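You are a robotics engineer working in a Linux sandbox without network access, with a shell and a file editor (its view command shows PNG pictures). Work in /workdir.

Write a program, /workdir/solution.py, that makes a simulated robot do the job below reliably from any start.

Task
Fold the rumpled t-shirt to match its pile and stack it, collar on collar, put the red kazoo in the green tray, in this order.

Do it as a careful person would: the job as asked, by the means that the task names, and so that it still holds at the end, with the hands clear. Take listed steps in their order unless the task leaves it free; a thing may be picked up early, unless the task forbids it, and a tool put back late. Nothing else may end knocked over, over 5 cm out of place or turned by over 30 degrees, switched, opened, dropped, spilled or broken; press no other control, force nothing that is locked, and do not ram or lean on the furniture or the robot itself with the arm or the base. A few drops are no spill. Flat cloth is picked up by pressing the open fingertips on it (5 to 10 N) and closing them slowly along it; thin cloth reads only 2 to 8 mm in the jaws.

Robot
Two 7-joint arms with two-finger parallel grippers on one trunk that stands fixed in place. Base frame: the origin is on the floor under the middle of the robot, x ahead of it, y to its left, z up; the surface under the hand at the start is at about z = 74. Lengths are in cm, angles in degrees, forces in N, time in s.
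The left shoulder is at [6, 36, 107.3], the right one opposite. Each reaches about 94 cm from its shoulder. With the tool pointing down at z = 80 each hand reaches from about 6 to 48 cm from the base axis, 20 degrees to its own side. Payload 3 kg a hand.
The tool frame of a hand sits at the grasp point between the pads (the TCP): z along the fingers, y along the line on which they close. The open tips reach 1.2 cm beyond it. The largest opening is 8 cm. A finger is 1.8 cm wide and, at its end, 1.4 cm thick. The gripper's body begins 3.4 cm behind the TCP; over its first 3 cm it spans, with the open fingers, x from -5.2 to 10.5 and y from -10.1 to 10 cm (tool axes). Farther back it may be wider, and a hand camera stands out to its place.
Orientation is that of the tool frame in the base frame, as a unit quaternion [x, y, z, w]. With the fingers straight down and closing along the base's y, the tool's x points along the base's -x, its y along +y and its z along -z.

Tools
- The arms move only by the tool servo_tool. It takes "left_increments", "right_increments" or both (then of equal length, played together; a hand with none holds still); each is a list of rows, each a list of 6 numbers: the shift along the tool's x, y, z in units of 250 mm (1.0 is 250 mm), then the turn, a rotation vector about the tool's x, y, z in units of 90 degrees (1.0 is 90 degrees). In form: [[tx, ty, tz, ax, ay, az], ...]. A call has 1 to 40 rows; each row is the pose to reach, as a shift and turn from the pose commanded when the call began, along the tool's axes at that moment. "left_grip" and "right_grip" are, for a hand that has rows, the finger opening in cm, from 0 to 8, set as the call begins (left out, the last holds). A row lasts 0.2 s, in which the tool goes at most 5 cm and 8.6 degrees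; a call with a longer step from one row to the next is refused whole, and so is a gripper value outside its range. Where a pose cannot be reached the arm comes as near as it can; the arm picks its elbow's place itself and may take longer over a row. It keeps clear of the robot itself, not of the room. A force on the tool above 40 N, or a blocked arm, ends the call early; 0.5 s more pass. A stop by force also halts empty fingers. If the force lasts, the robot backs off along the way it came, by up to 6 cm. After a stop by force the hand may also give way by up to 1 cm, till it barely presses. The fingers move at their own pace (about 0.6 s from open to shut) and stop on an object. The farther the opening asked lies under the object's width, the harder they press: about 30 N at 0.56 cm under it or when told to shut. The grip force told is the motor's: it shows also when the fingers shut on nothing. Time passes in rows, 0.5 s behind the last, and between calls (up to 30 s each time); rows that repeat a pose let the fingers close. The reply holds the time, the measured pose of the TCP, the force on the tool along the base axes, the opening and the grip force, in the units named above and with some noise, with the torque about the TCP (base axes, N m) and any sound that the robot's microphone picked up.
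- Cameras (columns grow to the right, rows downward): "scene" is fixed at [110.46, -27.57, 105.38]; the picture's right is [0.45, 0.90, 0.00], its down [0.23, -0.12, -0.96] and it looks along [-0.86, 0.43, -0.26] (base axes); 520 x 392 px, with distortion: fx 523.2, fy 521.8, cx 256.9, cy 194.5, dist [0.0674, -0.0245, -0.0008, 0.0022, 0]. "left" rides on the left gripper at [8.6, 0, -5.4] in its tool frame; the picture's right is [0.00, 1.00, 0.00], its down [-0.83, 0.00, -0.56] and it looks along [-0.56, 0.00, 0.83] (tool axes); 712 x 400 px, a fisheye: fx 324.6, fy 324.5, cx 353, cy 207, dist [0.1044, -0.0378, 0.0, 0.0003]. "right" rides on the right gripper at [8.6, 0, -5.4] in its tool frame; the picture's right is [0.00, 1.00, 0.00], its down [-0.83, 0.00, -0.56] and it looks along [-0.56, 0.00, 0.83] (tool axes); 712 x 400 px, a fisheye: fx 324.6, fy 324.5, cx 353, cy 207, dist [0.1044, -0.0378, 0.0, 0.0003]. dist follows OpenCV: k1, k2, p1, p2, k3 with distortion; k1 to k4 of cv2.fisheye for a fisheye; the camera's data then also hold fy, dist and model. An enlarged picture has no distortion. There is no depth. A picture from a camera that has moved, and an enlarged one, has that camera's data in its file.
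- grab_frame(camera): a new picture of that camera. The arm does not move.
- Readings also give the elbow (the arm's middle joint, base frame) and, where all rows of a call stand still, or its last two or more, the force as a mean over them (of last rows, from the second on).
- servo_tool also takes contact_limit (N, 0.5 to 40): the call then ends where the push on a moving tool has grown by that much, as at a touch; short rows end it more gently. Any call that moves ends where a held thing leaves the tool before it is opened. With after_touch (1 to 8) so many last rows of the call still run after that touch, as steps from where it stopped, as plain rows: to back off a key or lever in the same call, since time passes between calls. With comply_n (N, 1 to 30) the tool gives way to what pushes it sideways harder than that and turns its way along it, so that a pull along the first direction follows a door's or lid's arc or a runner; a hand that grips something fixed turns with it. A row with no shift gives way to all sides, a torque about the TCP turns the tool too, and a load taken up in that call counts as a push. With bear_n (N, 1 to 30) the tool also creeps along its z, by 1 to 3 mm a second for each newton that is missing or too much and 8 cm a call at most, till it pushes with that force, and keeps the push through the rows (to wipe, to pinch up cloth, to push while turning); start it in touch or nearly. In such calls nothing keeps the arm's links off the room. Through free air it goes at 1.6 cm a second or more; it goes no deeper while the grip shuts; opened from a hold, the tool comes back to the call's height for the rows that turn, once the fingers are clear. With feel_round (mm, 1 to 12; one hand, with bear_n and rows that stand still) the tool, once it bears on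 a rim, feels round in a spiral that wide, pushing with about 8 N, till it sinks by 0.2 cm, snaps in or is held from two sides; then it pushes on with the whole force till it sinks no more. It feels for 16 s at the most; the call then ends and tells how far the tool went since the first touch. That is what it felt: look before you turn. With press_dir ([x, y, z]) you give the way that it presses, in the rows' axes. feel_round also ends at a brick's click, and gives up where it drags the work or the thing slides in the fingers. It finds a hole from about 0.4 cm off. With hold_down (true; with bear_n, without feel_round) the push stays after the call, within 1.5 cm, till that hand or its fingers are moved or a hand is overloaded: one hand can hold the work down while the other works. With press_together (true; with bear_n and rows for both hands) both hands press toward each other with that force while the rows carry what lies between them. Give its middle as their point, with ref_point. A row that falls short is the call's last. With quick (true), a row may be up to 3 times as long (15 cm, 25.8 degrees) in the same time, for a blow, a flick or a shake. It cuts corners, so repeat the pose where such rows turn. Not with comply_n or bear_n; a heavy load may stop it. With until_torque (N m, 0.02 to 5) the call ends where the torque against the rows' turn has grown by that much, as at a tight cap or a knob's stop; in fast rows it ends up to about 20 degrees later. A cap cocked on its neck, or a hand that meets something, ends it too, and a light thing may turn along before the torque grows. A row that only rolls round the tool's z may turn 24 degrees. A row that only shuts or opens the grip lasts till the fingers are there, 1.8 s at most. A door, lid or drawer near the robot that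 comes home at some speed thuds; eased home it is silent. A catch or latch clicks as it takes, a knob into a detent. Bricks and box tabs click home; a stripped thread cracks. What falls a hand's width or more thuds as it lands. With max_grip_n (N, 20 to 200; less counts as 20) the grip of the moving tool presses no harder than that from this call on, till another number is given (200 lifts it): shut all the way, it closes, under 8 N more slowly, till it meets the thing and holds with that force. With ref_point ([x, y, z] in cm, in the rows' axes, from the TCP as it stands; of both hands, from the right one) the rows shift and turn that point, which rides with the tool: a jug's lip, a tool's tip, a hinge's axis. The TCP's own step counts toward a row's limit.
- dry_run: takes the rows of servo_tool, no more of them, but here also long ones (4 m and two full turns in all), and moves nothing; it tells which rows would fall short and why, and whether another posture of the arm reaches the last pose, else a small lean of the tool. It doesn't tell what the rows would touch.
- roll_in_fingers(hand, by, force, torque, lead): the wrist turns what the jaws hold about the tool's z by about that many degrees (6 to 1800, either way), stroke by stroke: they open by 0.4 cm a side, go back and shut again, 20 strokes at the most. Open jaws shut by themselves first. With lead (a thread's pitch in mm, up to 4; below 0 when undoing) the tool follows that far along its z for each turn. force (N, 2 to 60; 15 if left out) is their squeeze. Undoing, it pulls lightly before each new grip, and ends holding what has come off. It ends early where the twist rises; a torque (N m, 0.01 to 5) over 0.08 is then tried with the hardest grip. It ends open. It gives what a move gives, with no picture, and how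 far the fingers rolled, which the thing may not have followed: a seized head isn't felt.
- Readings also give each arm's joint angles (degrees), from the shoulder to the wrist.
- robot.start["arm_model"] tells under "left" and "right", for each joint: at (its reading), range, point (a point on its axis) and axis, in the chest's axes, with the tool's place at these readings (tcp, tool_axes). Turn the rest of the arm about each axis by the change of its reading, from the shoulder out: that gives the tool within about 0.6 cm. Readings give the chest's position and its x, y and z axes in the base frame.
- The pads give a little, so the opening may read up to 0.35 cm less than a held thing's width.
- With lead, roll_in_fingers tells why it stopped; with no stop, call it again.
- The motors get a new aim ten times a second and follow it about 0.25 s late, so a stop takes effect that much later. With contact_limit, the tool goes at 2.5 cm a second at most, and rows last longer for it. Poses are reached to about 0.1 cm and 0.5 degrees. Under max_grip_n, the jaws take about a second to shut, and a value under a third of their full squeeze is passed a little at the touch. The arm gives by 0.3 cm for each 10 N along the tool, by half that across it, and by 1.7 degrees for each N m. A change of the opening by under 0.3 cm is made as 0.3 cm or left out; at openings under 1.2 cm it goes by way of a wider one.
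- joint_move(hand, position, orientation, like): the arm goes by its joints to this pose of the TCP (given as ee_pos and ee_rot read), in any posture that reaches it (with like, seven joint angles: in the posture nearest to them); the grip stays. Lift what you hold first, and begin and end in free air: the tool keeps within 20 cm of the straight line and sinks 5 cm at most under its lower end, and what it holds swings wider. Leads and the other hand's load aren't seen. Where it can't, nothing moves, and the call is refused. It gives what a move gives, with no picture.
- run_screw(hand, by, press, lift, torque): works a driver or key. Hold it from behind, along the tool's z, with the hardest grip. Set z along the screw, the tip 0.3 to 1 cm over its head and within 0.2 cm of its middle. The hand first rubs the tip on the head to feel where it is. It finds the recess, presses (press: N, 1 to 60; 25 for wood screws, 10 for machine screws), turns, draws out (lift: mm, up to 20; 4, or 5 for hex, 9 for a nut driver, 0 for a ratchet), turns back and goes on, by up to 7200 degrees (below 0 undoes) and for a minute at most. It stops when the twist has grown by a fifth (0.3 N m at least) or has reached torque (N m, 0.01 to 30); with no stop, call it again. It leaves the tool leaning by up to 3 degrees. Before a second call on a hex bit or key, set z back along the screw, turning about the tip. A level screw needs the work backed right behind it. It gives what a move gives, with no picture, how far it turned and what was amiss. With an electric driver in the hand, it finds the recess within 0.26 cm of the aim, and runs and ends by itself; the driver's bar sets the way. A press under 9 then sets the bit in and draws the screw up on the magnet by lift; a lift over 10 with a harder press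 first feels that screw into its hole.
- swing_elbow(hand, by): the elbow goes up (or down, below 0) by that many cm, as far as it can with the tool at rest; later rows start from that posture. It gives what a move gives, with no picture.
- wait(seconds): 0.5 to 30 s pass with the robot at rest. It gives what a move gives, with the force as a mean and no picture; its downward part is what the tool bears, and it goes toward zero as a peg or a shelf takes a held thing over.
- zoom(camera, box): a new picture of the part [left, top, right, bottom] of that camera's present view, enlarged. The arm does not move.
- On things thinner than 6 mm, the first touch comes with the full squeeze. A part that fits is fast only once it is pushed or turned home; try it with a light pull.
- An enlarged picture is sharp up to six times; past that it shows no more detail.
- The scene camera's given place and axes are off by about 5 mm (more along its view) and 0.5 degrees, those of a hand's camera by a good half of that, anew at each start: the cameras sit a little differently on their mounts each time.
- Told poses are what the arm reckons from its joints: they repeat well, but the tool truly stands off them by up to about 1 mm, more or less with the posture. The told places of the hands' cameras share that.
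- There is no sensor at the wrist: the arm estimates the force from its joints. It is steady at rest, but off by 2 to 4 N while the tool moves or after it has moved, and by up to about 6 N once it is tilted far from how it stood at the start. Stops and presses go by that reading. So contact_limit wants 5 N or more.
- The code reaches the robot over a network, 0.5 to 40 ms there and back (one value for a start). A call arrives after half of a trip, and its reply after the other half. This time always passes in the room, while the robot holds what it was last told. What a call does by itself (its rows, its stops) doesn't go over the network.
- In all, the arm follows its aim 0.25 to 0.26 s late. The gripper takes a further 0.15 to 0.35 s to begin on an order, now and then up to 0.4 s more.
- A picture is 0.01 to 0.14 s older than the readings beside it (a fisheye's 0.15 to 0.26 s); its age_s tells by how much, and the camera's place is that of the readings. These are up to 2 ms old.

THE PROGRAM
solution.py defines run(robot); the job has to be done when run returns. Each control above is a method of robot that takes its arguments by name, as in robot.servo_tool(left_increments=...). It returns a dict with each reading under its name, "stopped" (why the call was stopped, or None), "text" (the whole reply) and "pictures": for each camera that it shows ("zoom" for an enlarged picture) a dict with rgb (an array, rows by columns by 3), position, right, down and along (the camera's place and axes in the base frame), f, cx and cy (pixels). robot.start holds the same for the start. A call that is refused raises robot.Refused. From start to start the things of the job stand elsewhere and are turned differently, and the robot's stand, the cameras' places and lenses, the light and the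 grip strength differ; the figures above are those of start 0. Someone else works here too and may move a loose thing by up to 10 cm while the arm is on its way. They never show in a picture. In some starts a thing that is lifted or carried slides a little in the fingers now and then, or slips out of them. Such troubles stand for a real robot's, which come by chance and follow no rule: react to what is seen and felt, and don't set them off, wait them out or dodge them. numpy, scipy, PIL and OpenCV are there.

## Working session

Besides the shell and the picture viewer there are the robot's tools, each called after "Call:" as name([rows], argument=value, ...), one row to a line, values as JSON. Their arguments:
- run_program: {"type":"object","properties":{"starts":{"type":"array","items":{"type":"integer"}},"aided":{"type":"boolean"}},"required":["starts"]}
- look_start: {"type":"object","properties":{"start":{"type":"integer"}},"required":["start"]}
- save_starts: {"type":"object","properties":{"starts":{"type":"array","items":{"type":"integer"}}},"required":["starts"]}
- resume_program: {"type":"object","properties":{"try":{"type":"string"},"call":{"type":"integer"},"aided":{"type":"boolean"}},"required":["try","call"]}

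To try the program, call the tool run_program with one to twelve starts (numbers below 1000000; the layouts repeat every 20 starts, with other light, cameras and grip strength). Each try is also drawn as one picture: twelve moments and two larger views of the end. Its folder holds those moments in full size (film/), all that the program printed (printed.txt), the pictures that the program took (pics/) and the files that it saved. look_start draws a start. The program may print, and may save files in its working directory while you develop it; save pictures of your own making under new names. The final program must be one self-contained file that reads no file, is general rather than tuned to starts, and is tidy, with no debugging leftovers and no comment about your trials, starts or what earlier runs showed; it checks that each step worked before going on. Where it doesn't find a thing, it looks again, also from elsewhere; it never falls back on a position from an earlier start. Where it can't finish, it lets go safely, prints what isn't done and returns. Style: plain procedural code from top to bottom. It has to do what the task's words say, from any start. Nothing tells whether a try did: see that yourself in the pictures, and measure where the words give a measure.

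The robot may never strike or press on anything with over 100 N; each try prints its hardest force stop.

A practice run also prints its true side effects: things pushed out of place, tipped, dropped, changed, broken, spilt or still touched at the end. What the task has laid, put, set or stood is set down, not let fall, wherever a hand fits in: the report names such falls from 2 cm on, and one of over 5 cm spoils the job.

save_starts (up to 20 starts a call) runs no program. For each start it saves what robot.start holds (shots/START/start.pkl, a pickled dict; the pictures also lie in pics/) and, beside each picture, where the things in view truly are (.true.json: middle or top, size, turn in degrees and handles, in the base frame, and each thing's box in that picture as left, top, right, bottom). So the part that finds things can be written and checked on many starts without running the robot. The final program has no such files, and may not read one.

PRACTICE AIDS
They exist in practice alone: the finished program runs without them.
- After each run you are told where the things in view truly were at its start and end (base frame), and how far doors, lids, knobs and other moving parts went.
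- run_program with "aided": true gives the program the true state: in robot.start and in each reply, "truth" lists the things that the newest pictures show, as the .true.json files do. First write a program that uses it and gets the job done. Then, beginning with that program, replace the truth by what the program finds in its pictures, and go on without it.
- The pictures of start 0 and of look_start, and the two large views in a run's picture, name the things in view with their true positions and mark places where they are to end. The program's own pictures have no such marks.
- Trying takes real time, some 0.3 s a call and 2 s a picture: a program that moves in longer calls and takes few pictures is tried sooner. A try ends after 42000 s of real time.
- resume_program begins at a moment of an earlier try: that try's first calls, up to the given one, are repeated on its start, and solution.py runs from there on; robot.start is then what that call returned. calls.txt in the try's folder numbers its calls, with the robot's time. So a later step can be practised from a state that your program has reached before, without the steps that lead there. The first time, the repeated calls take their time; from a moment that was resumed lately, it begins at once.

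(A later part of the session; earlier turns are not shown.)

```bash
cd /workdir; cat src/d_fold.py src/d_stack.py
```

```text
# ---------------------------------------------------------------- folding

def arches(poses, goals, low, upright=0):
    """For each hand the arch from its pinch to its goal, which it reaches at the height low."""
    paths = {}
    for hand, pose in poses.items():
        shift = goals[hand] - pose[:2]
        peak = 0.4 * length(shift)
        paths[hand] = [pose_at(hand, pose[:2] + part * shift, max(pose[2] + rise * peak, low + lift),
                               pose[3], (1 - upright * part) * pose[4:])
                       for part, rise, lift in ((0.2, 0.55, 0.5), (0.5, 1, 1.2), (0.8, 0.55, 0.8), (1, 0, 0))]
    return paths


def fold_side(shirt, side, crease):
    """Fold one side and its sleeve over the line through two points."""
    inward = across(unit(heading(crease[1] - crease[0])))
    inward *= -np.sign(side * shirt["fit"][0] @ inward)

    def way(poses):
        goals = {hand: mirrored(pose[:2], crease[0], inward) - 1.5 * inward for hand, pose in poses.items()}
        return arches(poses, goals, TABLE + 2.7, 1)

    poses = choose(side_pinches(shirt, side), way)
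    note("  side", side, poses and {hand: pose.round().tolist() for hand, pose in poses.items()})
    if not poses or not pinch(poses, 3.2) or not move(way(poses), 2.5):
        return False
    let_go({hand: 3 * inward for hand in HANDS}, 2.4)
    return True


def crease_seen(fit, edge, side):
    """How far out the outline runs on a folded side, at the hem and at the shoulder."""
    u, v = ((edge - fit[2]) @ np.linalg.inv(fit[:2])).T
    chosen = (side * u > 4) & (v > 4) & (v < 35)
    if chosen.sum() < 20:
        return np.full(2, np.inf)
    return np.polyval(np.polyfit(v[chosen], side * u[chosen], 1), [0, 40])


def fold_sides(shirt):
    """Fold both sides in to the pile's width, a little narrower at the hem; give the collar's direction or None."""
    half = now["pile"]["wide"] / 2 + np.array([-0.8, 0.1])
    first = 1 if shirt["fit"][0, 0] < 0 else -1
    if not fold_side(shirt, first, placed(shirt["fit"], np.column_stack([first * half, [0, 40]]))):
        return None
    picture, mask = see_shirt(28, 58)
    features = [contour_of(mask), dark_lines(picture, mask, TABLE + 0.4)]
    pattern = [(points[first * points[:, 0] < 4], normals[first * points[:, 0] < 4]) for points, normals in PATTERN]
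    fit = refined(refined(shirt["fit"], features, pattern)[0], features, pattern)[0]
    excess = crease_seen(fit, features[0][0], first) - half
    note("  first crease excess", excess.round(1), "moved", (placed(fit, [0, 20]) - placed(shirt["fit"], [0, 20])).round(1))
    if abs(excess).max() > 3:
        return None
    half = half - np.clip(0.5 * excess, -1, 1)
    if not fold_side({"fit": fit, "mask": mask}, -first, placed(fit, np.column_stack([-first * half, [0, 40]]))):
        return None
    return heading(fit[1])


def see_strip(toward):
    """The shirt with its sides folded in: hem, direction, length and shoulders; None if it is not straight."""
    _, mask = see_shirt(27, 58)
    angle = toward
    for _ in range(2):
        v, u = turned(GRID[mask], -angle).T
        start, end = np.percentile(v, [0.5, 99.8])
        stations = np.linspace(start + 2.5, end - 5, 12)
        sides = np.array([np.percentile(u[abs(v - station) < 1], [0, 100]) for station in stations])
        slope, offset = np.polyfit(stations, sides.mean(1), 1)
        hem = turned([start, offset + slope * start], angle)
        angle += np.degrees(np.arctan(slope))
    sides -= (offset + slope * stations)[:, None]
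    excess = np.diff(sides)[:, 0] - now["pile"]["wide"]
    note("  strip", hem.round(1), round(angle, 1), round(end - start, 1), sides.round(1).T.tolist())
    if not 39 < end - start < 45 or excess.max() > 2.8 or excess[6:].min() < -2.5:
        return None
    v, u = turned(GRID[mask] - hem, -angle).T
    shoulders = [hem + turned([v[abs(u - inner) < 0.5].max() - 1.9, inner], angle) for inner in sides[-1] + [2, -2]]
    return {"mask": mask, "hem": hem, "angle": angle, "long": end - start, "shoulders": shoulders}


def close_pairs(spots):
    """Poses for two pinches a hand's width apart, the hands leaning apart with their cameras outside."""
    for left, right in sorted([spots, spots[::-1]], key=lambda pair: abs(wrap(heading(pair[1] - pair[0]) + 60))):
        line = heading(right - left)
        skews = dict.fromkeys(np.clip(wrap(-90 - line), -most, most) for most in (30, 45, 15, 58))
        for (first, second), skew in product(((18, 18), (22, 8), (8, 22)), skews):
            away = line + skew
            if abs(wrap(away + 90)) < 85:
                yield {"left": np.array([*left, TABLE + 1.35, away, *(first * unit(away))]),
                       "right": np.array([*right, TABLE + 1.35, away + 180, *(-second * unit(away))])}


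def half_fold_cost(spots):
    """A cost for each origin of how badly the hands fit at the half fold's pinches and goals."""
    costs = []
    for poses in islice(close_pairs(spots[:2]), 2):
        costs.append(0.004 * wrap(poses["left"][3] + 90) ** 2)
        for hand, pose in poses.items():
            points = pose[:3] + frame(pose).apply(BODY[::2])
            for name, top in (("off pile", now["pile"]["top"]), ("room", TABLE + 2.9)):
                costs[-1] += 0.7 * crowding(everywhere(points[points[:, 2] < top, :2], 0), 2.5, name)
            for shift, most in ((np.zeros(2), REACH - 1.5), (spots[2] - spots[0], REACH + 1)):
                distance = wrist_distance(hand, pose, ORIGINS + shift)
                costs[-1] += np.maximum(distance - most, 0) ** 2 + np.maximum(NEAREST + 4 - distance, 0) ** 2
    return np.min(costs, 0)


def apart(poses):
    return {hand: pose_at(hand, pose[:2] + [0, 13 * SIDE[hand]], TABLE + 22, pose[3], pose[4:])
            for hand, pose in poses.items()}


def half_fold_ways(strip):
    """The pinches at the shoulders and their ways over to the hem for which the hands have room."""
    up = unit(strip["angle"])
    crease = strip["hem"] + (strip["long"] - now["pile"]["long"]) * up
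    for poses in close_pairs(strip["shoulders"]):
        if all(clearance(pose, False) > 0.1 and wrist_distance(hand, pose) < REACH + 2 for hand, pose in poses.items()):
            goals = {hand: mirrored(pose[:2], crease, up) + 3 * up for hand, pose in poses.items()}
            for low in (3.4, 4.2, 5.2):
                paths = arches(poses, goals, TABLE + low)
                if all(clearance(path[-1] - [*(past * up), 0, 0, 0, 0], False) > 0.1
                       and wrist_distance(hand, path[-1]) < REACH + 2 for hand, path in paths.items() for past in (0, 5)):
                    note("   pair", np.round(poses["left"]), np.round(poses["right"]), low)
                    yield poses, paths
                    break


def plan_half_fold(strip):
    for poses, paths in islice(half_fold_ways(strip), 6):
        if reachable({hand: [pose] + approach(hand, poses[hand])[::3] + paths[hand]
                      for hand, pose in apart(poses).items()}):
            return poses, paths
    return None


def shift_strip(strip):
    """Slide the strip by a leading corner at each end to where both hands have room for the half fold."""
    long, left = strip["long"], np.sign(unit(strip["angle"])[1])
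    ends = dict(zip(HANDS, np.array([[long - 4.5, 0], [2, 0]])[::int(left)]))

    def cost(angle):
        moves = everywhere(list(ends.values()), angle) - strip["hem"] - turned(list(ends.values()), strip["angle"])
        return (lying_cost(everywhere(lattice(0, long, 19), angle)) + strain(ends.items(), angle)
                + half_fold_cost(turned(STRIP[:, ::-1], angle)) + 0.1 * length(moves).sum(1))

    _, hem, angle = best_place(90 * left + np.arange(-64, 1, 8), cost)
    turn = wrap(angle - strip["angle"])
    for end in ends.values():
        shift = hem + turned(end, angle) - strip["hem"] - turned(end, strip["angle"])
        end[1] = 7.2 * np.sign(shift @ across(unit(strip["angle"] + turn / 2)))
    note("  shift to", hem, angle, ends)

    def way(poses):
        return {hand: [pose_at(hand, strip["hem"] + part * (hem - strip["hem"])
                               + turned(ends[hand], strip["angle"] + part * turn), TABLE + 2.6,
                               pose[3] + part * turn, turned(pose[4:], part * turn)) for part in (0.25, 0.5, 0.75, 1)]
                for hand, pose in poses.items()}

    poses = choose({hand: pinch_poses(hand, strip["hem"] + turned(end, strip["angle"]), strip["angle"] + 90, turn)
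                    for hand, end in ends.items()}, way)
    if poses and pinch(poses, 3) and move(way(poses), 2.5):
        let_go({hand: 2 * np.sign(end[0] - long / 2) * unit(angle) for hand, end in ends.items()})
        now["shirt"] = hem + long / 2 * unit(angle)
        return angle
    put_down()
    return strip["angle"]


def fold_in_half(toward):
    """Fold the upper half over onto the hem, so that the chest is on top; tell whether that was done."""
    for _ in range(4):
        strip = see_strip(toward)
        if strip is None:
            return False
        toward, plan = strip["angle"], plan_half_fold(strip)
        if plan is None:
            toward = shift_strip(strip)
            continue
        poses, paths = plan
        move({hand: [pose] for hand, pose in apart(poses).items()}, 9, grip=5)
        folded = pinch(poses, 5) and move(paths, 3)
        let_go({hand: -5 * folded * unit(toward) for hand in HANDS}, 3.5)
        move({hand: [raised(hand, 8), pose] for hand, pose in apart({hand: now[hand] for hand in HANDS}).items()}, 9)
        if folded:
            now["shirt"] = strip["hem"] + 9 * unit(toward)
            return True
    return False


# ---------------------------------------------------------------- stacking

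# Drawn by a corner, the folded shirt follows like a cart with a wheel so far behind the hand.
WHEEL = 18.0
# The hand's height over the pile, by the way that this wheel has still to go.
RAMP = np.array([[0, 3.2], [5.3, 8], [10.5, 11], [17, 11], [27.5, 7], [38, -2.3]])


def see_packet():
    """The folded shirt on the table: middle, collar direction, size and where its label is; None if not neat."""
    picture, mask = see_shirt(20, 46)
    found = patches(coloured(from_above(picture, TABLE + 1.2), "orange") & grown(mask, 1), 100)
    printed = read_print(picture, TABLE + 2.4, found[0]) if found else None
    if printed is None:
        return None
    angle = printed[1] + wrap(box(found[0])[3] - printed[1], 90)
    v, u = turned(GRID[found[0]] - printed[0], -angle).T
    (fold, _), (right, left) = np.percentile([v, u], [0.5, 99.5], axis=1).T
    collar = COLLAR[1] - PRINT[1]
    packet = {"angle": angle, "long": collar - fold, "wide": left - right,
              "label": -np.array([fold + collar, right + left]) / 2}
    packet["middle"] = printed[0] - turned(packet["label"], angle)
    note("  packet", {k: np.round(x, 1).tolist() for k, x in packet.items()}, "print", printed[1], "end", round(v.max(), 1), "fill %.2f" % squareness(found[0]))
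    pile = now["pile"]
    neat = (abs(packet["long"] - pile["long"]) < 3 and abs(packet["wide"] - pile["wide"]) < 3
            and abs(packet["label"][1]) < 2.2 and v.max() < collar + 3 and squareness(found[0]) > 0.8)
    return packet if neat else None


def rolled(start, legs):
    """The wheel's places and headings along legs that each have a length and a turn."""
    states = [np.array(start, float)]
    for run, turn in legs:
        count = int(np.ceil(max(np.hypot(run, WHEEL * np.radians(turn)) / 3.7, abs(turn) / 7)))
        for _ in range(count):
            states.append(states[-1] + [*(run / count * unit(states[-1][2] + turn / count / 2)), turn / count])
    return np.array(states)


def courses(start, goal):
    """Ways for the wheel that are made of a bend, a straight, a bend and a last gentle bend; and their strain."""
    radii = (-30, -16, -9, -5, 5, 9, 16, 30)
    for last in (15, 0, -15, -30, -45, -60):
        entry = rolled(goal + [0, 0, -0.1 * last], [(-30, -last)])[-1]
        for first, second in product(radii, radii):
            line = entry[:2] + second * across(unit(entry[2])) - start[:2] - first * across(unit(start[2]))
            if length(line) > abs(second - first):
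                straight = heading(line) - np.degrees(np.arcsin((second - first) / length(line)))
                bends = [(radius, turn % (360 * np.sign(radius)))
                         for radius, turn in ((first, straight - start[2]), (second, entry[2] - straight))]
                legs = [(radius * np.radians(turn), turn) for radius, turn in bends]
                legs = [legs[0], (np.sqrt(line @ line - (second - first) ** 2), 0), legs[1], (30, last)]
                if sum(abs(turn) for _, turn in legs) < 400:
                    yield legs, (sum(abs(turn) * (0.01 + 0.3 / abs(radius)) for radius, turn in bends)
                                 + 0.002 * last ** 2 + 0.03 * sum(run for run, _ in legs))


def plan_drag(packet):
    """The hand's places, headings and ways still to go as it draws the folded shirt by a corner onto the pile."""
    pile = now["pile"]
    corner = 1.7 - np.array([packet["long"], packet["wide"]]) / 2
    # Closing the fingers gathers the corner and so draws the rest of the shirt 2 cm nearer.
    start, goal = (np.append(thing["middle"] + turned(corner - back * unit(heading(corner)), thing["angle"]),
                             thing["angle"] + heading(corner)) for thing, back in ((packet, WHEEL), (pile, WHEEL + 2)))
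    outline = rectangle(0, 0, packet["long"], packet["wide"])
    outline = turned(np.vstack([outline, (outline + np.roll(outline, 1, 0)) / 2]) - corner, -heading(corner))
    best = (np.inf,)
    for legs, cost in sorted(courses(start, goal), key=lambda item: item[1]):
        if cost > best[0]:
            break
        states = rolled(start, legs)
        left = np.append(np.cumsum(length(np.diff(states[::-1, :2], axis=0)))[::-1], 0)
        places = states[:, :2] + WHEEL * unit(states[:, 2]).T
        cloth = np.array([place + turned(outline, angle) for place, angle in zip(places, states[:, 2])])
        distance = length(places - SHOULDER["right"][:2])
        cost += (0.1 * (np.maximum(distance - 77, 0) ** 2 + np.maximum(30 - distance, 0) ** 2).sum()
                 + 0.3 * (np.maximum(2.5 - at(now["room"], cloth[left > 33]).min(1, initial=9), 0) ** 2).sum()
                 + 0.05 * (np.maximum(-at(now["inside"], cloth).min(1), 0) ** 2).sum())
        if cost < best[0]:
            best = cost, np.column_stack([places, states[:, 2], left])
            now["legs"] = legs  # dev
    note("  drag cost %.1f" % best[0], np.round(now["legs"]).tolist())
    return best[1]


def drag_to_pile(packet):
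    """Draw the folded shirt up onto the pile, or as far toward it as the wrist turns; tell whether it is there."""
    course = plan_drag(packet)
    top, place = now["pile"]["top"], course[0, :2]
    heights = np.interp(course[:, 3], RAMP[:, 0], np.append(top + RAMP[:-1, 1], TABLE + 2.6))
    middles = np.array([middle_yaw("right", spot) for spot in course[:, :2]])
    options = []
    for yaw in easy_yaw("right", place, course[0, 2] + 90) + np.array([-180, 0, 180]):
        yaws = yaw + course[:, 2] - course[0, 2]
        way = [pose_at("right", *stop) for stop in zip(course[:, :2], heights, yaws)]
        count = np.cumprod(abs(yaws - middles) < 150).sum()
        pose = pose_at("right", place, TABLE + 1.6, yaw)
        options += [(pose, way)] if count == len(way) else []
        options += [(pose, way[:min(count, (course[:, 3] > 46).sum())])]
    for pose, way in sorted(options, key=lambda option: -len(option[1])):
        if len(way) > 3 and reachable({"right": approach("right", pose)[::3] + way[::-2][::-1]}):
            break
    else:
        return False
    note("  way", len(way), "of", len(course), np.round(way[::-4][::-1]).astype(int).tolist())
    if not pinch({"right": pose}, 5) or not move({"right": way[1:]}, 3.9):
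        put_down()
        return False
    onward = unit(course[len(way) - 1, 2])
    now["shirt"] = way[-1][:2] - 11 * onward
    let_go({"right": 1.5 * onward}, 3.5)
    return len(way) == len(course)


def see_stacked(packet):
    """The folded shirt as it lies on the pile, or None if its print does not show there."""
    pile = now["pile"]
    travel({"right": view_pose("right", pile["middle"], 42)})
    picture = snap("right", rectangle(pile["middle"], 0, 46, 46))
    found = patches(coloured(from_above(picture, pile["top"] + 0.5), "orange") & now["table"], 100)
    printed = read_print(picture, pile["top"] + 2.3, found[0]) if found else None
    if printed is None:
        return None
    note("  stacked", turned(printed[0] - turned(packet["label"], printed[1]) - pile["middle"], -pile["angle"]).round(1), round(wrap(printed[1] - pile["angle"])), "union", np.round(box(found[0])[1:], 1), "pile", pile)
    return dict(packet, middle=printed[0] - turned(packet["label"], printed[1]), angle=printed[1])


def stack():
    """Bring the folded shirt onto the pile; tell whether it lies there true."""
    read_pile(look("right", now["pile"]["middle"], 38), now["pile"]["top"], now["pile"]["middle"])
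    for _ in range(5):
        packet = see_packet()
        if packet is None:
            return False
        if drag_to_pile(packet):
            see_stacked(packet)
            return True
    return False
```

```bash
cd /workdir; cat src/e_kazoo.py src/f_run.py src/hook.py
```

```text
# ---------------------------------------------------------------- the kazoo

def spot(picture, colour):
    """The box round the red kazoo or the green tray in a picture, or None."""
    found = things_of(from_above(picture, TABLE + 1.2), colour)
    return box(found[0]) if found else None


def see_kazoo_and_tray(near):
    """Look round their last place, then from elsewhere."""
    for shift, height in (([0, 0], 40), ([0, -12], 52), ([10, 10], 52), ([-6, 0], 54), ([16, -10], 54)):
        picture = look("left", near + shift, height)
        kazoo, tray = spot(picture, "red"), spot(picture, "green")
        if kazoo is not None and tray is not None:
            return kazoo, tray
    raise Failed("the red kazoo and the green tray were not both found")


def inside(kazoo, tray):
    ends = turned(kazoo[0] + np.outer([-0.5, 0.5], kazoo[1] * unit(kazoo[3])) - tray[0], -tray[3])
    return bool((abs(ends) < np.array([tray[1], tray[2]]) / 2).all())


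def grip_place(picture, kazoo):
    """The place near the kazoo's middle at which the open fingers keep farthest from its neighbours."""
    image = from_above(picture, TABLE + 1.8)
    others = np.any([np.zeros_like(now["table"])] + things_of(image, "blue") + things_of(image, "green"), 0)
    room = np.minimum(cv2.distanceTransform((~others).astype(np.uint8), cv2.DIST_L2, 5) * CELL, 0.6)
    fingers = np.array([[x, y] for x in (-0.9, 0, 0.9) for y in (-3.4, -2.7, -2, 2, 2.7, 3.4)])
    shifts = np.array(list(product(np.arange(-3, 3.1, 0.5), (-0.5, 0, 0.5))))
    scores = [at(room, kazoo[0] + turned(fingers + shift, kazoo[3])).mean() - 0.02 * length(shift) for shift in shifts]
    return shifts[np.argmax(scores)]


def pick_kazoo(kazoo):
    """Take the kazoo across its body, following it if it is moved; give its middle in the hand's axes, or None."""
    for _ in range(4):
        place, yaw = kazoo[0], easy_yaw("left", kazoo[0], kazoo[3])
        travel({"left": pose_at("left", place, TABLE + 15, yaw)}, 4)
        picture = snap("left")
        kazoo = spot(picture, "red")
        if kazoo is None:
            return None
        if length(kazoo[0] - place) < 2 and abs(wrap(kazoo[3] - yaw, 180)) < 15:
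            break
    else:
        return None
    yaw += wrap(kazoo[3] - yaw, 180)
    shift = grip_place(picture, (*kazoo[:3], yaw))
    low = pose_at("left", kazoo[0] + turned(shift, yaw), TABLE + 1.6, yaw)
    note("  kazoo", kazoo, shift)
    if move({"left": [low + [0, 0, 4.5, 0, 0, 0]]}, 3):
        move({"left": [low]}, 0.5, contact_limit=8)
    if now["left"][2] > TABLE + 5:
        return None
    move({"left": [now["left"]] * 2}, 1, grip=0, max_grip_n=25)
    if gap("left") > 1 and move({"left": [raised("left", 4.2)]}, 1.4) and gap("left") > 1:
        return np.array([-shift[0], 0])
    return None


def set_kazoo_down(held, tray):
    """Carry the kazoo low over the tray's rim and lower it along the tray until it rests on the floor."""
    for _ in range(3):
        yaw = now["left"][3] + wrap(tray[3] - now["left"][3], 180)
        if abs(yaw - middle_yaw("left", tray[0])) > 150:
            yaw = easy_yaw("left", tray[0], yaw)
        above = pose_at("left", tray[0] - turned(held, yaw), TABLE + 5.9, yaw)
        if not move({"left": [above]}, 2.5) and gap("left") < 1:
            return
        move({"left": [above - [0, 0, 4.1, 0, 0, 0]]}, 0.4, contact_limit=6)
        if now["left"][2] < TABLE + 3.0 or gap("left") < 1:
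            return
        move({"left": [raised("left", 3)]}, 1.5)
        tray = spot(look("right", tray[0] - [0, 26], 44), "green") or tray
        travel({"right": rest_pose("right")})
    move({"left": [raised("left", -5)]}, 0.4, contact_limit=6)


def put_kazoo_in_tray():
    near = GRID[now["things"]].mean(0)
    travel({"right": rest_pose("right")})
    for _ in range(7):
        kazoo, tray = see_kazoo_and_tray(near)
        near = (kazoo[0] + tray[0]) / 2
        if inside(kazoo, tray):
            return
        held = pick_kazoo(kazoo)
        if held is not None:
            set_kazoo_down(held, tray)
        move({"left": [now["left"], raised("left", 1.5), raised("left", 8)]}, [1, 1.5, 3.5], grip=4)
    raise Failed("the red kazoo could not be put in the green tray")


# ---------------------------------------------------------------- the job

def fold_and_stack():
    """Spread the shirt, fold it and stack it; begin again from the spreading if a step goes wrong."""
    passes = iter(range(8))
    for _ in range(2):
        toward = fold_sides(spread(passes))
        if toward is not None and fold_in_half(toward) and stack():
            return
        note("  AGAIN")
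        put_down()
    raise Failed("the shirt could not be folded neatly onto its pile")


def run(robot):
    now.update(robot=robot, reply=robot.start)
    now.update({hand: measured(hand, 0) for hand in HANDS})
    to_do = ["fold the t-shirt and stack it on its pile", "put the red kazoo in the green tray"]
    try:
        find_pile(*survey())
        fold_and_stack()
        to_do.pop(0)
        put_kazoo_in_tray()
    except (Failed, robot.Refused) as error:
        print(f"Stopped: {error}. Not done: {'; '.join(to_do)}.")
        put_down()
    travel({hand: rest_pose(hand) for hand in HANDS})


# ======== development harness ========
import os, pickle, time, traceback
cv2.setNumThreads(1)
_log = []
def print(*a, **k):
    if not _log: _log.append(open('log.txt', 'w'))
    _log[0].write(' '.join(str(x) for x in a) + '\n'); _log[0].flush()
note = print
class Spy:
    def __init__(s, robot):
        s.r = robot; s.start = robot.start; s.Refused = robot.Refused; s.n = 0; s.T = robot.start.get('truth'); s.cpu = time.process_time()
    def __getattr__(s, name):
        def call(**k):
            import sys
            f = sys._getframe(1); names = []
            while f and f.f_code.co_name != 'run': names.append(f.f_code.co_name); f = f.f_back
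            t = time.time(); cpu = time.process_time() - s.cpu
            r = getattr(s.r, name)(**k); s.n += 1; s.cpu = time.process_time()
            who = '<'.join(n for n in names[:4] if n not in ('move', 'snap', 'travel', 'reachable'))
            if name == 'dry_run':
                if 'short' in r['text']: print(f'[{s.n}] DRY {who}', r['text'][:260].replace('\n', ' '))
                return r
            if r.get('pictures') and name in ('grab_frame', 'zoom'):
                s.T = r.get('truth'); pic = next(iter(r['pictures'].values()))
                pickle.dump((pic, s.T, {h: now[h] for h in HANDS}), open(f'p{s.n:03d}_{names[1] if len(names)>1 else ""}.pkl', 'wb'))
                T = [x for x in s.T or [] if x['name'] == 'orange t-shirt']
                print(f'[{s.n}] PIC {who} cpu {cpu:.1f}', {k: v for k, v in T[0].items() if k not in ('name',)} if T else '', 'PILE', [(t['centre'], t['yaw']) for t in s.T or [] if t['name'].startswith('folded') and t['centre'][2] > 76.5])
            else:
                out = []
                for h in HANDS:
                    if h + '_increments' in k:
                        rows = k[h + '_increments']; e = np.array(r[h + '_ee_pos']) - (now[h][:3] + frame(now[h]).apply(np.array(rows[-1][:3]) * 25))
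                        out.append(f"{h[0]}{np.round(r[h+'_ee_pos'],1).tolist()} e{np.round(e,1).tolist()} F{r[h+'_ft_force']} g{r[h+'_finger_gap']}/{r[h+'_finger_force']} J{np.round(r[h+'_joint angles']).astype(int).tolist()}".replace(', ', ','))
                extra = [l for l in r['text'].split('\n') if l and 'joints allow' not in l and not l.startswith(('left_', 'right_', 'time_s', 'chest'))]
                print(f"[{s.n}] t{r['time_s']} n{len(rows) if out else 0} real{time.time()-t:.0f} cpu{cpu:.1f} {who}", ' '.join(out), extra or '', 'STOP' if r['stopped'] else '')
            return r
        return call
_run = run
def run(robot):
    now['id'] = int(os.getcwd().split('start')[-1].split('_')[0])
    try: _run(Spy(robot))
    except Exception: print(traceback.format_exc())
```

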